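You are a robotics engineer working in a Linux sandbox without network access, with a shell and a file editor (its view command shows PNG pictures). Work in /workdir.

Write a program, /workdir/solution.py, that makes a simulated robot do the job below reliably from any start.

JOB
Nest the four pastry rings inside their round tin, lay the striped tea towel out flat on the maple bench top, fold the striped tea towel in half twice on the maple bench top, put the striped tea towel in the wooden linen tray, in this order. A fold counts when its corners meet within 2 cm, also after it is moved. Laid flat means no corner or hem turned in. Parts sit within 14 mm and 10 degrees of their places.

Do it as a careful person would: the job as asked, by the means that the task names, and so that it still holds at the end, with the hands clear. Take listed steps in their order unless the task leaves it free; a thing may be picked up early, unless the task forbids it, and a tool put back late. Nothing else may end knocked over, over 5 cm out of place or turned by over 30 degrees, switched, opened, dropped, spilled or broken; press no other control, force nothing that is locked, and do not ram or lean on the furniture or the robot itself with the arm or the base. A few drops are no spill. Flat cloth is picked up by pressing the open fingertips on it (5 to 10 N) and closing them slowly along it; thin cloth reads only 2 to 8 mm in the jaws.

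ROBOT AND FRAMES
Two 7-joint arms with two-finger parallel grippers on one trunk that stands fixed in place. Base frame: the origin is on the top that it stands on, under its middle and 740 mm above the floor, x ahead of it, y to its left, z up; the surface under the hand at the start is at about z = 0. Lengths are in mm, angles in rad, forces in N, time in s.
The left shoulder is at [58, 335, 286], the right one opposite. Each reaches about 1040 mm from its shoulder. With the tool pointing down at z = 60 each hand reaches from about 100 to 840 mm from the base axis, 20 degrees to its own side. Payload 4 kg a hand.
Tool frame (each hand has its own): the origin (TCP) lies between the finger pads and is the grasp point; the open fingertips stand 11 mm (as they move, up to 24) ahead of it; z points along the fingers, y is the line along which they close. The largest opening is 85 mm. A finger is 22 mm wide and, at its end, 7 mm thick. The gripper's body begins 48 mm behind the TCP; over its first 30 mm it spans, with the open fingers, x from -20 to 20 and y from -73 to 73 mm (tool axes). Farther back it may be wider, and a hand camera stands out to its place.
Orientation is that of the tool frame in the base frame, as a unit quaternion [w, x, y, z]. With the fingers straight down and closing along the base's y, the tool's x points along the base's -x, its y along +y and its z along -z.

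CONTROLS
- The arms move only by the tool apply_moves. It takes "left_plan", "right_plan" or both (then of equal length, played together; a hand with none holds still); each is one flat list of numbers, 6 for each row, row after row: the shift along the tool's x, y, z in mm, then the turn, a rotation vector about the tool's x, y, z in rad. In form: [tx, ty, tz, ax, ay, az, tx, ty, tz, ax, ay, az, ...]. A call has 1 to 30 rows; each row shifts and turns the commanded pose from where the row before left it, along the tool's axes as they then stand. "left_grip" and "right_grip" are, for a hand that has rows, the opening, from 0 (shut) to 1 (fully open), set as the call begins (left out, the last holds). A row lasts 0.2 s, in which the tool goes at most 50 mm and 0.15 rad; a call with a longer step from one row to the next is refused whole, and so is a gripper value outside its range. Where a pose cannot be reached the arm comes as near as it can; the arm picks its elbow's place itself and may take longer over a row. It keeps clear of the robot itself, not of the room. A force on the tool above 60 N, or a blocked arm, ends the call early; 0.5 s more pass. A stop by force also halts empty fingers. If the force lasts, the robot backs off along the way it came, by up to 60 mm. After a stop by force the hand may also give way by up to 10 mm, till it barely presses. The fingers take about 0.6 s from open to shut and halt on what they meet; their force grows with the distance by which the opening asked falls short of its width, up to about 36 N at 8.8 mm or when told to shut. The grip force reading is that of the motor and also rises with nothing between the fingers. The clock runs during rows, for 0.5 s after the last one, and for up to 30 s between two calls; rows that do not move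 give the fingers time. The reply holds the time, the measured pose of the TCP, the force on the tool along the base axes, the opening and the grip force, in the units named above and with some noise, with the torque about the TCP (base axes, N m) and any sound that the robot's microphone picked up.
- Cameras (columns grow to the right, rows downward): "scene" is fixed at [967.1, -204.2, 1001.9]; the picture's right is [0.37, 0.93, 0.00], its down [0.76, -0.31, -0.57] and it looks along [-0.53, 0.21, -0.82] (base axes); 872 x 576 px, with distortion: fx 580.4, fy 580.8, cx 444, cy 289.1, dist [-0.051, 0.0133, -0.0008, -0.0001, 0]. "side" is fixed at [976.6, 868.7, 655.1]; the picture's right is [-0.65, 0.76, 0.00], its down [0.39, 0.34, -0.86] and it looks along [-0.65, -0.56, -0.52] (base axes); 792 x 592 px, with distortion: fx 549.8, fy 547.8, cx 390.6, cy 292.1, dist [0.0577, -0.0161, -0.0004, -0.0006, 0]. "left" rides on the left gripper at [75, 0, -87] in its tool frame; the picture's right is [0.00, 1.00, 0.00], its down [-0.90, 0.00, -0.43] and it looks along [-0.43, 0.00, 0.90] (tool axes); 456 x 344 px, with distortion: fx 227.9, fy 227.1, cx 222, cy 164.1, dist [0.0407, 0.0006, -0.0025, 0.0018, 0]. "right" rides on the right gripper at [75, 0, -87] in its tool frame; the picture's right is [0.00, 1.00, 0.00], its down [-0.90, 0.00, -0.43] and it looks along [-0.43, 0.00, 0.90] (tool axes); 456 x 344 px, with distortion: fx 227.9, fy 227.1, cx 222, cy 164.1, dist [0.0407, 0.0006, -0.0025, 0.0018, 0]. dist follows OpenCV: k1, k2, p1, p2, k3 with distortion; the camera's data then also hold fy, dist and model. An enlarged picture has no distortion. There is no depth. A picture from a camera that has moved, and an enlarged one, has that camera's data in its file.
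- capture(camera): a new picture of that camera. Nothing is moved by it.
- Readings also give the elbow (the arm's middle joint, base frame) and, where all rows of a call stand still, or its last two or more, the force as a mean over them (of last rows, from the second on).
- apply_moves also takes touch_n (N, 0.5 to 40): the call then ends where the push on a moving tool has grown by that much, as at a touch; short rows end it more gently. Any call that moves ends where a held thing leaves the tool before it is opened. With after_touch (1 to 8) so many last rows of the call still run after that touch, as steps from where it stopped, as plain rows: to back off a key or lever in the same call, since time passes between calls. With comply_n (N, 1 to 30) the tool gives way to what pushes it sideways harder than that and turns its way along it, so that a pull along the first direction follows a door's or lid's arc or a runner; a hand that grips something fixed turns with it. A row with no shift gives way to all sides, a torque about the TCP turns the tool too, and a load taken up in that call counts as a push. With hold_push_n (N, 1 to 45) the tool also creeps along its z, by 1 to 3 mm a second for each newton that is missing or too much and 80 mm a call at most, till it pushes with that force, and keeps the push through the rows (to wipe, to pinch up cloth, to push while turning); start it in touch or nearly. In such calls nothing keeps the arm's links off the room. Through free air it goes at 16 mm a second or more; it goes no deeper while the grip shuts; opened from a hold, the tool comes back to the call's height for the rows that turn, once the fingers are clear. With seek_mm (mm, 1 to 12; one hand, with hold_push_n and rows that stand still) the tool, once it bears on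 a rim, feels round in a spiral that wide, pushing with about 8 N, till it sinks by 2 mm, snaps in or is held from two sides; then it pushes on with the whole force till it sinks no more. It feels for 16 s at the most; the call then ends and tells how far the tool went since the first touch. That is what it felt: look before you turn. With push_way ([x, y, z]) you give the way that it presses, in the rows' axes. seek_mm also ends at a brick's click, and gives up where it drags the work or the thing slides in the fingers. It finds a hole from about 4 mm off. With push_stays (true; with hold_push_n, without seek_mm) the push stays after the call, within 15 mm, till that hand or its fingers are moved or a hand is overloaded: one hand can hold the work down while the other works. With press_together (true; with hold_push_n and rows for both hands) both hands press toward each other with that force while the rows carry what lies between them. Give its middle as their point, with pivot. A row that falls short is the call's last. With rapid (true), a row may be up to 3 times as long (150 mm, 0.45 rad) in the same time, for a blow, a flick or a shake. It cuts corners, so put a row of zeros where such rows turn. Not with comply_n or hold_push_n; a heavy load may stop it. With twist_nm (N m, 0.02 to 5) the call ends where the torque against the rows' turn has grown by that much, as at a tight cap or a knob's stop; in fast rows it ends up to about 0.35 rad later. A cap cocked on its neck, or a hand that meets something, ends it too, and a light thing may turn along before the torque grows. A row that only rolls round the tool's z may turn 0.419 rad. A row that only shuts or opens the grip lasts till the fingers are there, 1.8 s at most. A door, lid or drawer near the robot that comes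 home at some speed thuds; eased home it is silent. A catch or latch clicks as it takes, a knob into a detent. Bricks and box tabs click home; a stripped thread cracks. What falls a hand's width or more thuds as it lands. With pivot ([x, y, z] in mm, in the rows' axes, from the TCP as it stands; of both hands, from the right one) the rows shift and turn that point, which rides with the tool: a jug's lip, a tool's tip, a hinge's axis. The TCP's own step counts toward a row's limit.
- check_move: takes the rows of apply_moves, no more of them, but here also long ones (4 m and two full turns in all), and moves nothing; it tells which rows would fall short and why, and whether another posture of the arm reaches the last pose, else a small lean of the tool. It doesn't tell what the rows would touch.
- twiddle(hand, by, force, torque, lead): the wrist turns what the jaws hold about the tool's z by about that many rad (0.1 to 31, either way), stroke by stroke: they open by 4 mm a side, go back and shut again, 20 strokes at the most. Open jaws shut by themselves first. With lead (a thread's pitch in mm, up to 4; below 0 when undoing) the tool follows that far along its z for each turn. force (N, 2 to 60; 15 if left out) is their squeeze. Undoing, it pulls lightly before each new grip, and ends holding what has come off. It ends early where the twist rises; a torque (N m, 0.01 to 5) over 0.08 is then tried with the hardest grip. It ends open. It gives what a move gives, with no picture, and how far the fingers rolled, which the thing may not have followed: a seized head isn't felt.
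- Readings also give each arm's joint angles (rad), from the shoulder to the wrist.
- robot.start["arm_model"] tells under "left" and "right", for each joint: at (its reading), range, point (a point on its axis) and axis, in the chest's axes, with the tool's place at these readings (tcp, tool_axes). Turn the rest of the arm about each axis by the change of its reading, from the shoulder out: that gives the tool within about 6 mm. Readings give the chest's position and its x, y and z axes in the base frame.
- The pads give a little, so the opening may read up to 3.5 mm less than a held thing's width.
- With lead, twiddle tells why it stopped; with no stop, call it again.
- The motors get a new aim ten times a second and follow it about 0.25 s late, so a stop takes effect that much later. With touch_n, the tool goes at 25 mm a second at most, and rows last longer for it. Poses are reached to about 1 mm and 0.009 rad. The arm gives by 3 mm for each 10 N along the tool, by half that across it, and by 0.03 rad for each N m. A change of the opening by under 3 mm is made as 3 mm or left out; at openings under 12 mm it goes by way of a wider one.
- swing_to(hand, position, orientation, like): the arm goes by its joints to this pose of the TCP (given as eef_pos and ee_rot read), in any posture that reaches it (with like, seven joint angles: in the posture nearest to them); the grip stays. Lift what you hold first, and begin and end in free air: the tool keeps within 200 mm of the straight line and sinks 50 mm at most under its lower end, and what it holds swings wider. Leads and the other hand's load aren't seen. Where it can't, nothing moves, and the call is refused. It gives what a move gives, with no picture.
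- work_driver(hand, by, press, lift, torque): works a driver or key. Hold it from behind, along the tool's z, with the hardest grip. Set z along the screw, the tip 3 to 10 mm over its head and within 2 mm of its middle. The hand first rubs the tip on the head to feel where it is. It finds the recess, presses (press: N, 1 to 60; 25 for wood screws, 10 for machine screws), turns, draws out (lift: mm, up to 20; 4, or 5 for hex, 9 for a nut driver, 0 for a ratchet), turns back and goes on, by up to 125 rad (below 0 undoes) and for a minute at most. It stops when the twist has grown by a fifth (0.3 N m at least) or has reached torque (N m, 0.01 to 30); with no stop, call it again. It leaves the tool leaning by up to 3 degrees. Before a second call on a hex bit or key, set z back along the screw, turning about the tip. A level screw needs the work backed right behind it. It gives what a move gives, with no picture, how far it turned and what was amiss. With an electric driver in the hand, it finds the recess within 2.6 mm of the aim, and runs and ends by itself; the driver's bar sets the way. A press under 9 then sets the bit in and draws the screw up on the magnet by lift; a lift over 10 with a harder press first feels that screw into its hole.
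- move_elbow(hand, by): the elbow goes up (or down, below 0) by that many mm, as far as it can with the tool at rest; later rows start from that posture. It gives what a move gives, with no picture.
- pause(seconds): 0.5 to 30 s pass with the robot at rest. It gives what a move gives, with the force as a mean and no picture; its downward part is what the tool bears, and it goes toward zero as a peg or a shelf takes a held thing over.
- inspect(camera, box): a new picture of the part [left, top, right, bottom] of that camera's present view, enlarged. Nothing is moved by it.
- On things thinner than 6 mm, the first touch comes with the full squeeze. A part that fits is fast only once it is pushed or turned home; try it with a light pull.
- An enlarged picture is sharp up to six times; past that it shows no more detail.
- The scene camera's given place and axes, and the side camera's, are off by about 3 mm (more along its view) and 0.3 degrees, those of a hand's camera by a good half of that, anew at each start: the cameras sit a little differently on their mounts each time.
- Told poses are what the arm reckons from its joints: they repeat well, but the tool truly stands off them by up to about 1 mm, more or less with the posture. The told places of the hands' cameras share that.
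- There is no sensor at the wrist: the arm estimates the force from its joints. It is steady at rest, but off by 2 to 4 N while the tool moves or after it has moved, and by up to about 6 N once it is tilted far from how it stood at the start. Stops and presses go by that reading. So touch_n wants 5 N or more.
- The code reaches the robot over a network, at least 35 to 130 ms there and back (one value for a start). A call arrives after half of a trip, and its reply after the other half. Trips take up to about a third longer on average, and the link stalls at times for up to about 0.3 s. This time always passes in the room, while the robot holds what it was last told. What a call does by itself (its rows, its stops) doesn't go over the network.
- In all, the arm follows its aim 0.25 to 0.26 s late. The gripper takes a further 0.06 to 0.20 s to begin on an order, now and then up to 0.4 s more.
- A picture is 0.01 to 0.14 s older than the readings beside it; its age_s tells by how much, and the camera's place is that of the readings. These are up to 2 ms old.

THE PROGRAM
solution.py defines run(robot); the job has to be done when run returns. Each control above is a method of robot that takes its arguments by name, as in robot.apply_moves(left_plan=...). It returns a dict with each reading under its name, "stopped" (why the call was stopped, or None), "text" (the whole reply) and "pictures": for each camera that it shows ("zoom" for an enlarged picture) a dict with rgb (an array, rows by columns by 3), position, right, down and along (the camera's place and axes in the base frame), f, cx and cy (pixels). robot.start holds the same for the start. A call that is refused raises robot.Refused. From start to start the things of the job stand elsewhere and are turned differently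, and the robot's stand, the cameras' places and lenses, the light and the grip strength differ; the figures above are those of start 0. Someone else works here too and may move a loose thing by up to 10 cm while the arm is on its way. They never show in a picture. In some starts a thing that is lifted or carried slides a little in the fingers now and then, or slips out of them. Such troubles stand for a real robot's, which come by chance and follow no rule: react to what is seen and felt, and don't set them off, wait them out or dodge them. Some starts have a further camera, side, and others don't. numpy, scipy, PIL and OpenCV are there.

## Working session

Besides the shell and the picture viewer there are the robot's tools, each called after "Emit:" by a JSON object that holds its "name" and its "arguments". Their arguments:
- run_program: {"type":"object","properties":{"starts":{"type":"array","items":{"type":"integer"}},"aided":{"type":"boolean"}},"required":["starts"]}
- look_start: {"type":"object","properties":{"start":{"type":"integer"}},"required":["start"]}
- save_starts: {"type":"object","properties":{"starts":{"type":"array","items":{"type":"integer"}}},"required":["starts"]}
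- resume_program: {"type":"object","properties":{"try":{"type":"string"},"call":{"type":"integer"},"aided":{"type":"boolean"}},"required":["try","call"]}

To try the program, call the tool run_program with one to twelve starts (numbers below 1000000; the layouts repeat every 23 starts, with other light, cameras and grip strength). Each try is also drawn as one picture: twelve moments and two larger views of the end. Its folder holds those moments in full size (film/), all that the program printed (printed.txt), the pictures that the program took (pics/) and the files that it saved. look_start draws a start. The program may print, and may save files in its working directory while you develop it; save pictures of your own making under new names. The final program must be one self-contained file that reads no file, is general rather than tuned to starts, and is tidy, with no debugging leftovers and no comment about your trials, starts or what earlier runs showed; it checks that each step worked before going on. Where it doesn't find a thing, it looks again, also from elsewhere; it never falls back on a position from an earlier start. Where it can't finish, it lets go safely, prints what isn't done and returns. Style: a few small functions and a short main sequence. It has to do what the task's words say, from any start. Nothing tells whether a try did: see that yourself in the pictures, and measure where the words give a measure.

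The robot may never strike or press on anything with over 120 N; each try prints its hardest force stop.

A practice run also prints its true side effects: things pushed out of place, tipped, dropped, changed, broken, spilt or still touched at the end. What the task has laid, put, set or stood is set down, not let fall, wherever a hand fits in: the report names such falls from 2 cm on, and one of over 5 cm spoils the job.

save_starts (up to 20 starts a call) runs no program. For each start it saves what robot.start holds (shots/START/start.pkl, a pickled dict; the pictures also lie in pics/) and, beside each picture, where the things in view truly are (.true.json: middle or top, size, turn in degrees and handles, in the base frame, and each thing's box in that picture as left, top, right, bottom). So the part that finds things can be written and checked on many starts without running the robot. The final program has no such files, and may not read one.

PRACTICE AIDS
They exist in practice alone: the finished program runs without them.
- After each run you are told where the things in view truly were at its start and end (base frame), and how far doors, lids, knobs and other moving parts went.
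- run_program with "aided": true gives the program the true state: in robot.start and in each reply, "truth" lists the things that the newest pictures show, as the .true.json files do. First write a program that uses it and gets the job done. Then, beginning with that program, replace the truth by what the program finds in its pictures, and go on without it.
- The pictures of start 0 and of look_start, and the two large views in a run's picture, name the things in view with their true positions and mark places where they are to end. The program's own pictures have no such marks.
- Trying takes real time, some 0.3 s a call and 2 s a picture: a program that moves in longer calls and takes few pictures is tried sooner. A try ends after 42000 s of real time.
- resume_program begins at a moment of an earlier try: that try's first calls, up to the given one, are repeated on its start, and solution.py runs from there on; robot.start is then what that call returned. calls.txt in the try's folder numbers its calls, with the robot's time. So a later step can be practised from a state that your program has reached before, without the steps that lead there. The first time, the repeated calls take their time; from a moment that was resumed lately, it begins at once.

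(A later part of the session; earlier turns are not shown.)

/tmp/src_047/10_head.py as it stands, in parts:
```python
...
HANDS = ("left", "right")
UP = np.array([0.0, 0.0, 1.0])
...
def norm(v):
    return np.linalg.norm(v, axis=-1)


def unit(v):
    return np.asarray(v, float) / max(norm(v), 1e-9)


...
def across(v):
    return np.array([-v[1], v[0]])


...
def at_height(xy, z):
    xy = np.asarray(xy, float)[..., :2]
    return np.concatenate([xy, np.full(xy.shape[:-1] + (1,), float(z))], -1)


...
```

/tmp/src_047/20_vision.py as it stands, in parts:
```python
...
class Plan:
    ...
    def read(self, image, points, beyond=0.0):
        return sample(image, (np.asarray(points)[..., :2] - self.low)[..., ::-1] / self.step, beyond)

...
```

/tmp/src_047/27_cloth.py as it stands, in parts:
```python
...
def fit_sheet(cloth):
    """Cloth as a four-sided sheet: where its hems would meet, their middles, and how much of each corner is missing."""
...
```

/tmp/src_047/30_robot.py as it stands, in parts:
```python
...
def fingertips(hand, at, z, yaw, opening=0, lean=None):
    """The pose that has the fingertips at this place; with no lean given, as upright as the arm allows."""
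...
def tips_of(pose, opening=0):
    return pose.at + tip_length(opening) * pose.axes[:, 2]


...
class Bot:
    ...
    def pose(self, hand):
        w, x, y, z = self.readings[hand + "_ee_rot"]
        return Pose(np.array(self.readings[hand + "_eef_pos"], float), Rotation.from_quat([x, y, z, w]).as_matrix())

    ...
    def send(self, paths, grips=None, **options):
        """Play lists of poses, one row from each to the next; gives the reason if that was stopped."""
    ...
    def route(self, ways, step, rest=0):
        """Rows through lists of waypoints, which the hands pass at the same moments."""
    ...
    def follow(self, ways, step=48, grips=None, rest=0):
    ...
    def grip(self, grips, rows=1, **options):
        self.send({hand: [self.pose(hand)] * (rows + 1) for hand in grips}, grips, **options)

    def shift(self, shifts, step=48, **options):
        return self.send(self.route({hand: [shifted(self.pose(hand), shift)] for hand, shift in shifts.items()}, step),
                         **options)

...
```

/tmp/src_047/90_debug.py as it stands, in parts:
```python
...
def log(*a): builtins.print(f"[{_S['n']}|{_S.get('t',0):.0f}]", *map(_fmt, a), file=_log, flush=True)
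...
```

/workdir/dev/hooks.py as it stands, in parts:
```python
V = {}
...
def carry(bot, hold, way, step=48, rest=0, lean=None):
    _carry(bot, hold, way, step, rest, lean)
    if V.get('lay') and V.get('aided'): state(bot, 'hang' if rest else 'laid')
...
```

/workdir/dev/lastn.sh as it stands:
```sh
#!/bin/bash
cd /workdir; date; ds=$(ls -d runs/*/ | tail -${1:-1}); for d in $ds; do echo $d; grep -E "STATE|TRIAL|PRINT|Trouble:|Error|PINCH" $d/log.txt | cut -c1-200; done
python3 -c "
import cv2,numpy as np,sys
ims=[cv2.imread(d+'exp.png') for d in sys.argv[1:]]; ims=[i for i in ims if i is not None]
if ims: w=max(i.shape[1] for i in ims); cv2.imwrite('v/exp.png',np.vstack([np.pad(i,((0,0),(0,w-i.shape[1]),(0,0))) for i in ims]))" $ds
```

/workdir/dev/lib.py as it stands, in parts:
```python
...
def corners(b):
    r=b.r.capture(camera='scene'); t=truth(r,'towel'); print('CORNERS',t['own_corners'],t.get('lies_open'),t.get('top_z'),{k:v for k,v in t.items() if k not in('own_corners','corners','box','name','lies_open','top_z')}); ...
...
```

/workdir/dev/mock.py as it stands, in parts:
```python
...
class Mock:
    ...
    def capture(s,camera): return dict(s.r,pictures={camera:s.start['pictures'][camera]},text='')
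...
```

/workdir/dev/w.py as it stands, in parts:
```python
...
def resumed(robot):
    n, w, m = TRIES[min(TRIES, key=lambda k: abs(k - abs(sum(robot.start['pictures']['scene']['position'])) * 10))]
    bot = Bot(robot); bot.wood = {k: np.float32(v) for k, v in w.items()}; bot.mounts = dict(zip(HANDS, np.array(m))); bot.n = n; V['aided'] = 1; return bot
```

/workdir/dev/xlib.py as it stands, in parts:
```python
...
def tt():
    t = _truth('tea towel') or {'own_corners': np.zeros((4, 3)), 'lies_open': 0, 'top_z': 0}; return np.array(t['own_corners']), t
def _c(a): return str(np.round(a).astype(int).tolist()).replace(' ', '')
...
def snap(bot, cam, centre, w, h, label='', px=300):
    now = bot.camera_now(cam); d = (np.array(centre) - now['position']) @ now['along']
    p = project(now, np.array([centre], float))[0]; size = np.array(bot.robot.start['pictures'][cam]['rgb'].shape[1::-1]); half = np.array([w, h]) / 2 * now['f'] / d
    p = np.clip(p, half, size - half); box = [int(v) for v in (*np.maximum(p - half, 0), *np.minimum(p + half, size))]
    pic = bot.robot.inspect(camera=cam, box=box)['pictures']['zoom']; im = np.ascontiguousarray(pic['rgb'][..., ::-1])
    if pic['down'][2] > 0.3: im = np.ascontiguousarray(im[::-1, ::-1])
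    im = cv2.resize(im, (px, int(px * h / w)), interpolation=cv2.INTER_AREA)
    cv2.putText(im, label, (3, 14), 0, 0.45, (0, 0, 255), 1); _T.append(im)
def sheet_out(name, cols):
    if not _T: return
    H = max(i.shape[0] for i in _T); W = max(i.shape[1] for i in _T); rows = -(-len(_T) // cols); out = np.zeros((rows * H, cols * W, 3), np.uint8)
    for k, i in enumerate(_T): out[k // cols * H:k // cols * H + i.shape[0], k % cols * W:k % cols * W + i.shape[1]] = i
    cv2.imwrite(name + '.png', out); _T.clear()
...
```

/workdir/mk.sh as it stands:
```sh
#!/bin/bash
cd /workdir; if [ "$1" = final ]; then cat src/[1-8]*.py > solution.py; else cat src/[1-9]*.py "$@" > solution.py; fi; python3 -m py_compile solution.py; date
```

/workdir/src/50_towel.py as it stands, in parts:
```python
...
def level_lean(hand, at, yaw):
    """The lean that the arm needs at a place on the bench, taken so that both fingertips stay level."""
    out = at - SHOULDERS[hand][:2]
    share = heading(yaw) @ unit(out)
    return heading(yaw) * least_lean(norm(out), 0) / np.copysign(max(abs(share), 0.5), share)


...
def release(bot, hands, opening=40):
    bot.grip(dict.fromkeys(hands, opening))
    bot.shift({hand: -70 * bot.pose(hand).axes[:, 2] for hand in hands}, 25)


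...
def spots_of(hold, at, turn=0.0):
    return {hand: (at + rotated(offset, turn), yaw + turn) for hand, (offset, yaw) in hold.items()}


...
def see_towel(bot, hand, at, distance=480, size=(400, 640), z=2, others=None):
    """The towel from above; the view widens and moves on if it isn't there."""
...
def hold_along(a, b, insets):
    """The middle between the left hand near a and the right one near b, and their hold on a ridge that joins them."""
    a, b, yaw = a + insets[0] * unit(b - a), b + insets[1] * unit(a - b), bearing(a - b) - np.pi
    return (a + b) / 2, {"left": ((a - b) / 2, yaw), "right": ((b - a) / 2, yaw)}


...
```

View /workdir/v/exp.png

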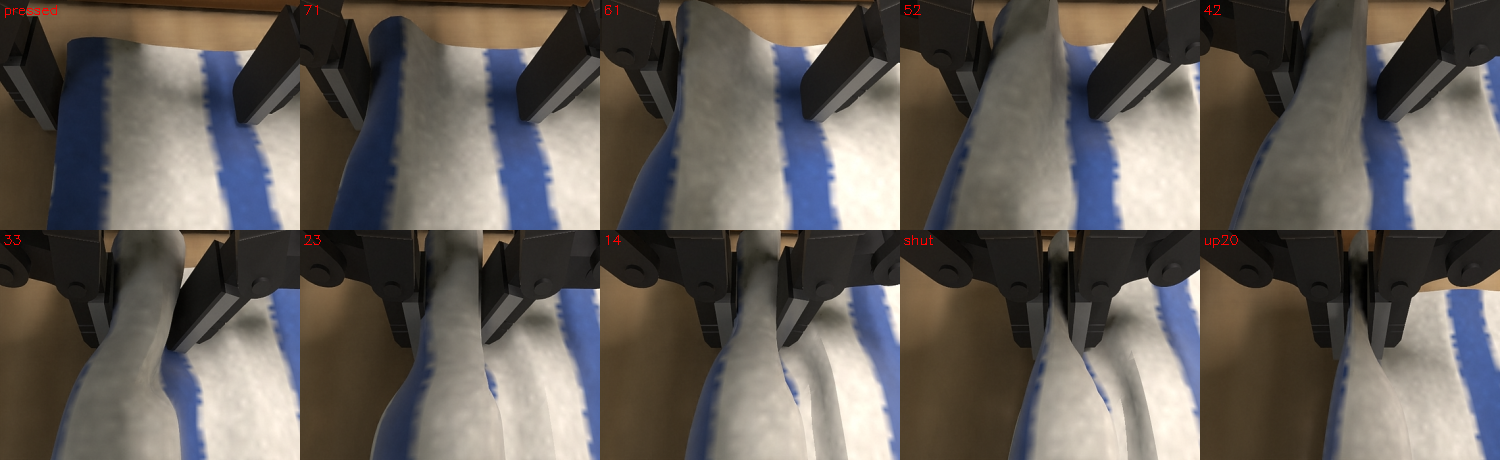

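```bash
cd /workdir; cat > dev/u3.py <<'E'

def rel(bot, tag, v, pic=None):
    u = across(v); bot.robot.capture(camera='scene'); c, t = tt(); q = c[V['order']]; m = q[1:3, :2].mean(0); o = q[:, :2] - m; p = bot.pose('right'); w = bot.opening('right')
    log('STATE', tag, 'v', _c(o @ v), 'u', _c(o @ u), 'z', _c(q[:, 2]), 'all', f'{max(norm(a - b) for a in c for b in c):.0f}', 'at', _c(m), 'top', t['top_z'], 'w', bot.opening('left'), w, 'z', f'{tips_of(p, w)[2]:.1f}', 'F', _c(bot.readings['right_ft_force']))
    if pic: snap(bot, 'right', tips_of(p, w), 130, 100, tag, 300)
def trial(bot, opening, z, at_guess):
    sheet = fit_sheet(see_towel(bot, "left", at_guess, 350, (280, 360), 7))
    at, hold = hold_along(sheet.corners[0], sheet.corners[3], (26, 26))
    inward = across(unit(sheet.corners[0] - sheet.corners[3])); rel(bot, f'before {opening} {z}', inward)
    rest = at + (opening - 8) * inward
    def poses(w, z): return {h: [fingertips(h, p, z, yaw, w, level_lean(h, p, yaw))] for h, (p, yaw) in spots_of(hold, rest - w / 2 * inward).items()}
    bot.follow({h: poses(opening, 80)[h] + poses(opening, 25)[h] for h in HANDS}, grips=dict.fromkeys(HANDS, opening))
    bot.follow(poses(opening, z), 8)
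    ws = np.linspace(opening, 14, 1 + int(np.ceil((opening - 14) / 10)))[1:]
    for k, w in enumerate(ws):
        bot.follow(poses(w, z), grips=dict.fromkeys(HANDS, w))
        if k in (1, len(ws) - 1): rel(bot, f'{w:.0f}', inward, 1)
    bot.follow(poses(6, z + 1), grips=dict.fromkeys(HANDS, 0), rest=2); rel(bot, 'shut', inward, 1)
    bot.shift(dict.fromkeys(HANDS, 16 * UP)); rel(bot, 'up', inward, 1)
    carry(bot, hold, [(rest - 25 * inward, 20, 0), (rest - 35 * inward, 9, 0)], 20)
    release(bot, hold, 24); rel(bot, 'released', inward); snap(bot, 'right', at_height(rest, 10), 260, 200, 'end', 300)
    return sheet.hems.mean(0) - 30 * inward
def _run(robot):
    bot = resumed(robot); V['order'] = [3, 2, 1, 0] if bot.n in (116,) else [1, 0, 3, 2]; at = np.array([290., 115])
    try:
        for opening, z in ((64, 2.5), (64, 4), (50, 2.5)): at = trial(bot, opening, z, at)
    finally: sheet_out('exp', 5)
E
./mk.sh dev/xlib.py dev/hooks.py dev/w.py dev/u3.py
```

```text
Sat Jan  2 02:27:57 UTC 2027
```

Emit:
{"name": "resume_program", "arguments": {"try": "049_start112", "call": 255, "aided": true}}

```text
start 112: the program ran to its end; ended at 424 s after 79 calls; force stops 0; side effects: linen tray was pushed out of place; picture: runs/052_start112/film.png
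truly, at the start (base frame, mm): shallow round tin middle [520.0, 518.0, 17.0], turned 69.0 degrees; red pastry ring middle [478.0, 418.0, 24.0], turned -129.0 degrees; yellow pastry ring middle [352.0, 333.0, 14.0], turned 151.0 degrees; green pastry ring middle [400.0, 591.0, 24.0], turned 84.0 degrees; blue pastry ring middle [385.0, 483.0, 24.0], turned 178.0 degrees; striped tea towel middle [346.0, 102.0, 22.0], its own corners [[347.0, 133.0, 1.0], [231.0, 35.0, 1.0], [334.0, 22.0, 20.0], [497.0, 190.0, 1.0]], 21% lying open; maple bench top top [182.0, 130.0, 0.0], turned 90.0 degrees; wooden linen tray top [364.0, -298.0, 6.0], turned 81.0 degrees; long drying board middle [414.0, 508.0, 5.0], turned 92.0 degrees; wooden linen tray middle [364.0, -298.0, 15.0], turned 81.0 degrees
truly, at the end (base frame, mm): shallow round tin middle [520.0, 518.0, 17.0], turned 69.0 degrees; red pastry ring middle [520.0, 518.0, 27.0], turned -118.0 degrees; yellow pastry ring middle [520.0, 517.0, 27.0], turned 172.0 degrees; green pastry ring middle [521.0, 518.0, 27.0], turned 68.0 degrees; blue pastry ring middle [521.0, 517.0, 27.0], turned 175.0 degrees; striped tea towel middle [359.0, 92.0, 4.0], its own corners [[237.0, 3.0, 4.0], [248.0, -2.0, 1.0], [286.0, -8.0, 13.0], [270.0, -1.0, 4.0]], 28% lying open; maple bench top top [182.0, 130.0, 0.0], turned 90.0 degrees; wooden linen tray top [393.0, -206.0, 6.0], turned 80.0 degrees; wooden linen tray middle [393.0, -206.0, 15.0], turned 80.0 degrees; long drying board middle [414.0, 508.0, 5.0], turned 92.0 degrees
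```

```bash
cd /workdir; dev/lastn.sh 1
```

```text
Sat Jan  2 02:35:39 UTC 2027
runs/052_start112/
[3|359] STATE before 64 2.5 v [-13,3,-3,-5] u [0,-3,3,9] z [1,2,3,9] all 16 at [208,-10] top 18.00 w 84.80 84.80 z 319.8 F [-1,-1,0]
[8|367] STATE 44 v [-11,3,-3,-7] u [-1,-3,3,9] z [1,3,3,10] all 17 at [209,-12] top 27.00 w 44.40 42.40 z 3.7 F [-2,0,10]
[13|371] STATE 14 v [-12,3,-3,-6] u [0,-3,3,8] z [1,3,3,10] all 16 at [210,-12] top 33.00 w 14.00 14.40 z 3.9 F [2,3,15]
[16|372] STATE shut v [-13,2,-2,-8] u [0,-3,3,8] z [1,3,3,9] all 16 at [205,-10] top 34.00 w 5.20 6.40 z 3.8 F [5,4,14]
[19|374] STATE up v [-12,4,-4,-18] u [1,-4,4,13] z [1,3,2,10] all 28 at [188,-3] top 47.00 w 4.80 3.60 z 11.7 F [0,1,1]
[24|379] STATE released v [-9,7,-7,-24] u [2,-4,4,12] z [1,4,3,12] all 36 at [218,-6] top 29.00 w 24.00 23.60 z 78.5 F [0,-1,0]
[29|383] STATE before 64 4 v [-9,7,-7,-24] u [1,-4,4,12] z [1,4,3,12] all 36 at [218,-6] top 29.00 w 85.20 23.60 z 307.2 F [-1,0,-1]
[34|392] STATE 44 v [-9,7,-7,-25] u [1,-4,4,12] z [1,4,2,12] all 36 at [219,-6] top 32.00 w 44.40 44.00 z 4.3 F [0,0,4]
[39|396] STATE 14 v [-9,8,-8,-25] u [1,-3,3,11] z [1,4,3,12] all 36 at [220,-8] top 35.00 w 14.40 13.20 z 4.1 F [-1,0,8]
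[42|397] STATE shut v [-9,7,-7,-25] u [3,-2,2,10] z [1,4,3,12] all 36 at [215,-6] top 39.00 w 7.20 6.40 z 4.8 F [0,3,6]
[45|398] STATE up v [-9,7,-7,-25] u [3,-2,2,11] z [1,4,4,12] all 35 at [212,-4] top 53.00 w 6.40 6.40 z 17.6 F [-2,0,-1]
[50|402] STATE released v [-9,7,-7,-23] u [3,-2,2,11] z [1,4,4,12] all 34 at [239,-4] top 24.00 w 23.60 24.40 z 80.0 F [0,-1,0]
[55|406] STATE before 50 2.5 v [-10,7,-7,-24] u [3,-2,2,10] z [1,4,4,12] all 34 at [239,-4] top 24.00 w 85.20 24.40 z 306.9 F [-2,0,-2]
[60|414] STATE 32 v [-9,8,-8,-24] u [3,-2,2,11] z [1,4,4,12] all 35 at [242,-5] top 24.00 w 31.60 31.60 z 3.7 F [0,-2,10]
[64|416] STATE 14 v [-9,8,-8,-25] u [3,-1,1,11] z [1,4,4,12] all 36 at [242,-4] top 27.00 w 14.40 12.80 z 4.1 F [2,2,13]
[67|418] STATE shut v [-9,8,-8,-25] u [3,-1,1,6] z [1,4,4,11] all 35 at [241,-6] top 40.00 w 3.20 4.40 z 4.3 F [3,2,15]
[70|419] STATE up v [-7,9,-9,-25] u [5,-1,1,6] z [1,4,4,11] all 35 at [234,1] top 38.00 w 2.80 4.40 z 12.0 F [-2,3,0]
[75|424] STATE released v [5,17,-17,-33] u [4,0,0,4] z [1,4,4,13] all 51 at [254,1] top 28.00 w 24.00 24.40 z 77.7 F [-2,-1,1]
```

View /workdir/v/exp.png

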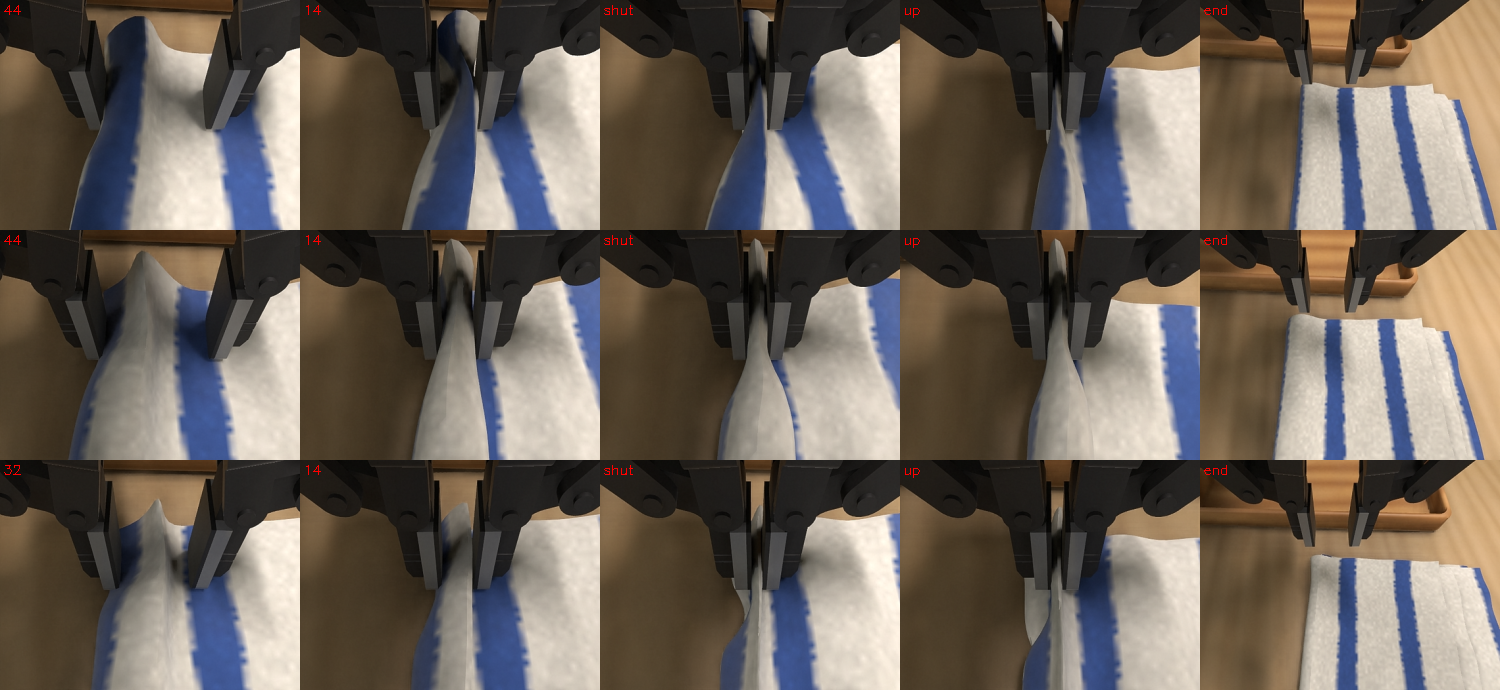

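```bash
cd /workdir; python3 - <<'E'
s=open('dev/u3.py').read()
a=s.index('def trial'); 
s=s[:a]+'''def trial(bot, opening, force, step, at_guess, twice=0):
    sheet = fit_sheet(see_towel(bot, "left", at_guess, 350, (280, 360), 7))
    at, hold = hold_along(sheet.corners[0], sheet.corners[3], (26, 26))
    inward = across(unit(sheet.corners[0] - sheet.corners[3])); rel(bot, f'before {opening} {force} {step}', inward)
    rest = at + (opening - 8) * inward
    def poses(w, z=None): return {h: [fingertips(h, p, z or tips_of(bot.pose(h), bot.opening(h))[2], yaw, w if z else bot.opening(h), level_lean(h, p, yaw) + step / (w + 7) * inward)] for h, (p, yaw) in spots_of(hold, rest - w / 2 * inward).items()}
    bot.follow({h: poses(opening, 80)[h] + poses(opening, 16)[h] for h in HANDS}, grips=dict.fromkeys(HANDS, opening))
    bot.grip(dict.fromkeys(HANDS, opening), 7, hold_push_n=force); rel(bot, 'pressed', inward)
    ws = list(np.linspace(opening, 14, 1 + int(np.ceil((opening - 14) / 9.5)))[1:])
    for k, w in enumerate(ws):
        bot.send(bot.route(poses(w), 48), dict.fromkeys(HANDS, w), hold_push_n=force)
        if k in (2, len(ws) - 1): rel(bot, f'{w:.0f}', inward, 1)
    bot.shift({h: at_height(inward * 4, 0) for h in HANDS}, grips=dict.fromkeys(HANDS, 0)); bot.grip(dict.fromkeys(HANDS, 0), 2); rel(bot, 'shut', inward, 1)
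    bot.shift(dict.fromkeys(HANDS, 16 * UP)); rel(bot, 'up', inward, 1)
    carry(bot, hold, [(rest - 25 * inward, 20, 0), (rest - 35 * inward, 9, 0)], 20); rel(bot, 'dragged', inward)
    release(bot, hold, 24); rel(bot, 'released', inward); snap(bot, 'right', at_height(rest, 10), 260, 200, 'end', 300)
    return sheet.hems.mean(0) - 30 * inward
def _run(robot):
    bot = resumed(robot); V['order'] = [3, 2, 1, 0] if bot.n in (116,) else [1, 0, 3, 2]; at = np.array([290., 115])
    try:
        for a in ((80, 8, 4), (80, 8, 4)): at = trial(bot, *a, at)
    finally: sheet_out('exp', 5)
'''
open('dev/u3.py','w').write(s)
E
./mk.sh dev/xlib.py dev/hooks.py dev/w.py dev/u3.py
```

```text
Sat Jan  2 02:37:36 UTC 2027
```

Emit:
{"name": "resume_program", "arguments": {"try": "049_start112", "call": 255, "aided": true}}

```text
start 112: the program ran to its end; ended at 413 s after 64 calls; force stops 0; side effects: linen tray was pushed out of place; picture: runs/053_start112/film.png
truly, at the start (base frame, mm): shallow round tin middle [520.0, 518.0, 17.0], turned 69.0 degrees; red pastry ring middle [478.0, 418.0, 24.0], turned -129.0 degrees; yellow pastry ring middle [352.0, 333.0, 14.0], turned 151.0 degrees; green pastry ring middle [400.0, 591.0, 24.0], turned 84.0 degrees; blue pastry ring middle [385.0, 483.0, 24.0], turned 178.0 degrees; striped tea towel middle [346.0, 102.0, 22.0], its own corners [[347.0, 133.0, 1.0], [231.0, 35.0, 1.0], [334.0, 22.0, 20.0], [497.0, 190.0, 1.0]], 21% lying open; maple bench top top [182.0, 130.0, 0.0], turned 90.0 degrees; wooden linen tray top [364.0, -298.0, 6.0], turned 81.0 degrees; long drying board middle [414.0, 508.0, 5.0], turned 92.0 degrees; wooden linen tray middle [364.0, -298.0, 15.0], turned 81.0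 degrees
truly, at the end (base frame, mm): shallow round tin middle [520.0, 518.0, 17.0], turned 69.0 degrees; red pastry ring middle [520.0, 518.0, 27.0], turned -118.0 degrees; yellow pastry ring middle [520.0, 517.0, 27.0], turned 172.0 degrees; green pastry ring middle [521.0, 518.0, 27.0], turned 68.0 degrees; blue pastry ring middle [521.0, 517.0, 27.0], turned 175.0 degrees; striped tea towel middle [372.0, 106.0, 5.0], its own corners [[265.0, 17.0, 3.0], [273.0, 11.0, 1.0], [283.0, 3.0, 12.0], [268.0, 13.0, 3.0]], 26% lying open; maple bench top top [182.0, 130.0, 0.0], turned 90.0 degrees; wooden linen tray top [393.0, -206.0, 6.0], turned 80.0 degrees; wooden linen tray middle [393.0, -206.0, 15.0], turned 80.0 degrees; long drying board middle [414.0, 508.0, 5.0], turned 92.0 degrees
```

```bash
cd /workdir; dev/lastn.sh 1
```

```text
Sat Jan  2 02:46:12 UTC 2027
runs/053_start112/
[3|359] STATE before 80 8 4 v [-13,3,-3,-5] u [0,-3,3,9] z [1,2,3,9] all 16 at [208,-10] top 18.00 w 84.80 84.80 z 319.8 F [-1,-1,0]
[6|365] STATE pressed v [-13,3,-3,-6] u [0,-3,3,9] z [1,3,3,11] all 17 at [208,-10] top 18.00 w 80.80 80.40 z 2.4 F [-2,-1,8]
[10|369] STATE 52 v [-13,3,-3,-6] u [0,-3,3,9] z [1,3,3,10] all 17 at [206,-12] top 31.00 w 52.80 52.00 z 2.5 F [4,1,12]
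[16|374] STATE 14 v [-13,3,-3,-7] u [0,-3,3,8] z [1,3,3,10] all 17 at [202,-14] top 39.00 w 16.40 15.20 z 2.5 F [0,0,10]
[20|377] STATE shut v [-12,3,-3,-7] u [0,-3,3,8] z [1,3,3,10] all 17 at [199,-14] top 41.00 w 13.20 10.80 z 3.3 F [0,-1,12]
[23|379] STATE up v [-12,3,-3,-8] u [1,-3,3,8] z [1,3,3,10] all 17 at [200,-14] top 52.00 w 6.80 6.40 z 15.0 F [0,0,1]
[26|380] STATE dragged v [-12,3,-3,-8] u [2,-3,3,7] z [1,3,3,10] all 16 at [238,-18] top 48.00 w 6.80 6.40 z 10.7 F [-4,-1,7]
[29|384] STATE released v [-13,2,-2,-10] u [3,-2,2,7] z [1,3,3,11] all 17 at [238,-2] top 18.00 w 23.60 24.00 z 77.8 F [-1,0,0]
[34|388] STATE before 80 8 4 v [-13,2,-2,-10] u [3,-2,2,6] z [1,3,3,11] all 17 at [238,-2] top 18.00 w 85.20 24.00 z 306.2 F [-2,1,0]
[37|395] STATE pressed v [-13,2,-2,-11] u [3,-2,2,6] z [1,3,3,11] all 18 at [238,-2] top 19.00 w 81.20 81.20 z 2.2 F [-2,-3,8]
[41|399] STATE 52 v [-12,2,-2,-10] u [3,-2,2,5] z [1,3,3,11] all 16 at [240,-4] top 34.00 w 52.80 51.20 z 2.1 F [4,-1,12]
[47|404] STATE 14 v [-13,3,-3,-10] u [2,-2,2,6] z [1,2,3,11] all 17 at [236,-8] top 39.00 w 16.40 14.80 z 2.6 F [3,1,10]
[51|406] STATE shut v [-13,2,-2,-13] u [2,-2,2,7] z [1,3,3,12] all 20 at [232,-8] top 40.00 w 14.40 8.40 z 2.8 F [2,1,9]
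[54|407] STATE up v [-12,2,-2,-15] u [2,-2,2,7] z [1,3,3,12] all 21 at [230,-8] top 53.00 w 14.40 6.00 z 13.3 F [0,0,1]
[57|409] STATE dragged v [-9,1,-1,-18] u [1,-1,1,8] z [1,3,3,12] all 23 at [266,-10] top 48.00 w 12.40 5.20 z 11.2 F [-1,1,5]
[60|412] STATE released v [-7,2,-2,-18] u [3,-2,2,10] z [1,3,3,12] all 25 at [266,15] top 26.00 w 24.40 24.00 z 79.1 F [-1,0,0]
```

View /workdir/v/exp.png

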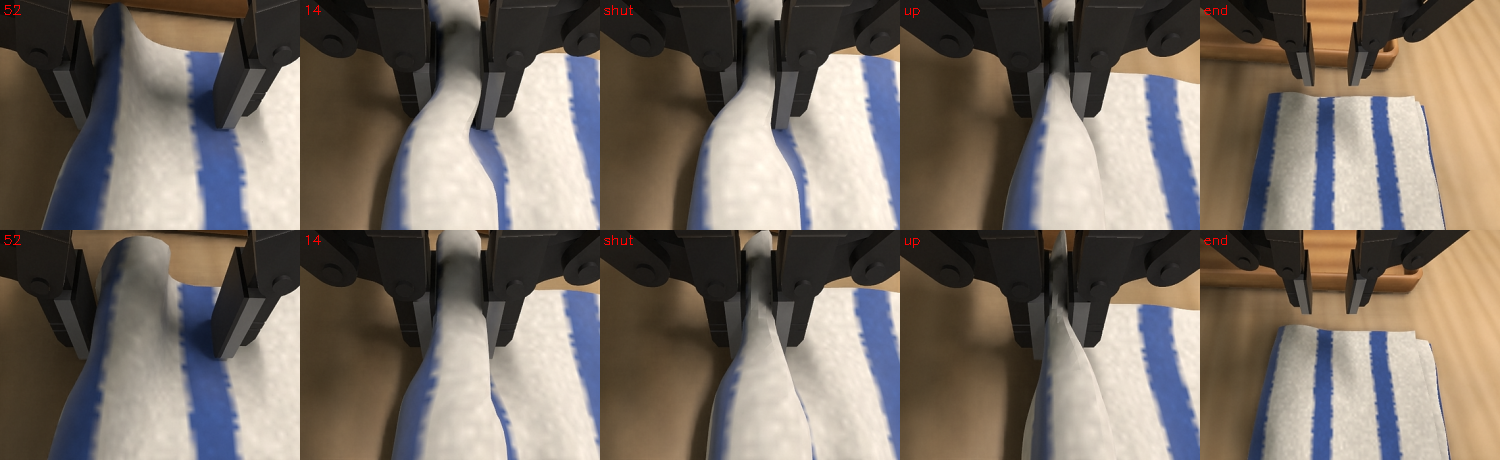

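```bash
cd /workdir; ls; wc -l src/*; cat mk.sh
```

```text
__pycache__
dev
mk.sh
pics
runs
shots
solution.py
src
start0
v
  113 src/10_head.py
  100 src/20_vision.py
  209 src/25_finders.py
   78 src/27_cloth.py
  294 src/30_robot.py
  288 src/40_rings.py
  104 src/45_tray.py
  431 src/50_towel.py
   20 src/80_main.py
   63 src/90_debug.py
 1700 total
#!/bin/bash
cd /workdir; if [ "$1" = final ]; then cat src/[1-8]*.py > solution.py; else cat src/[1-9]*.py "$@" > solution.py; fi; python3 -m py_compile solution.py; date
```

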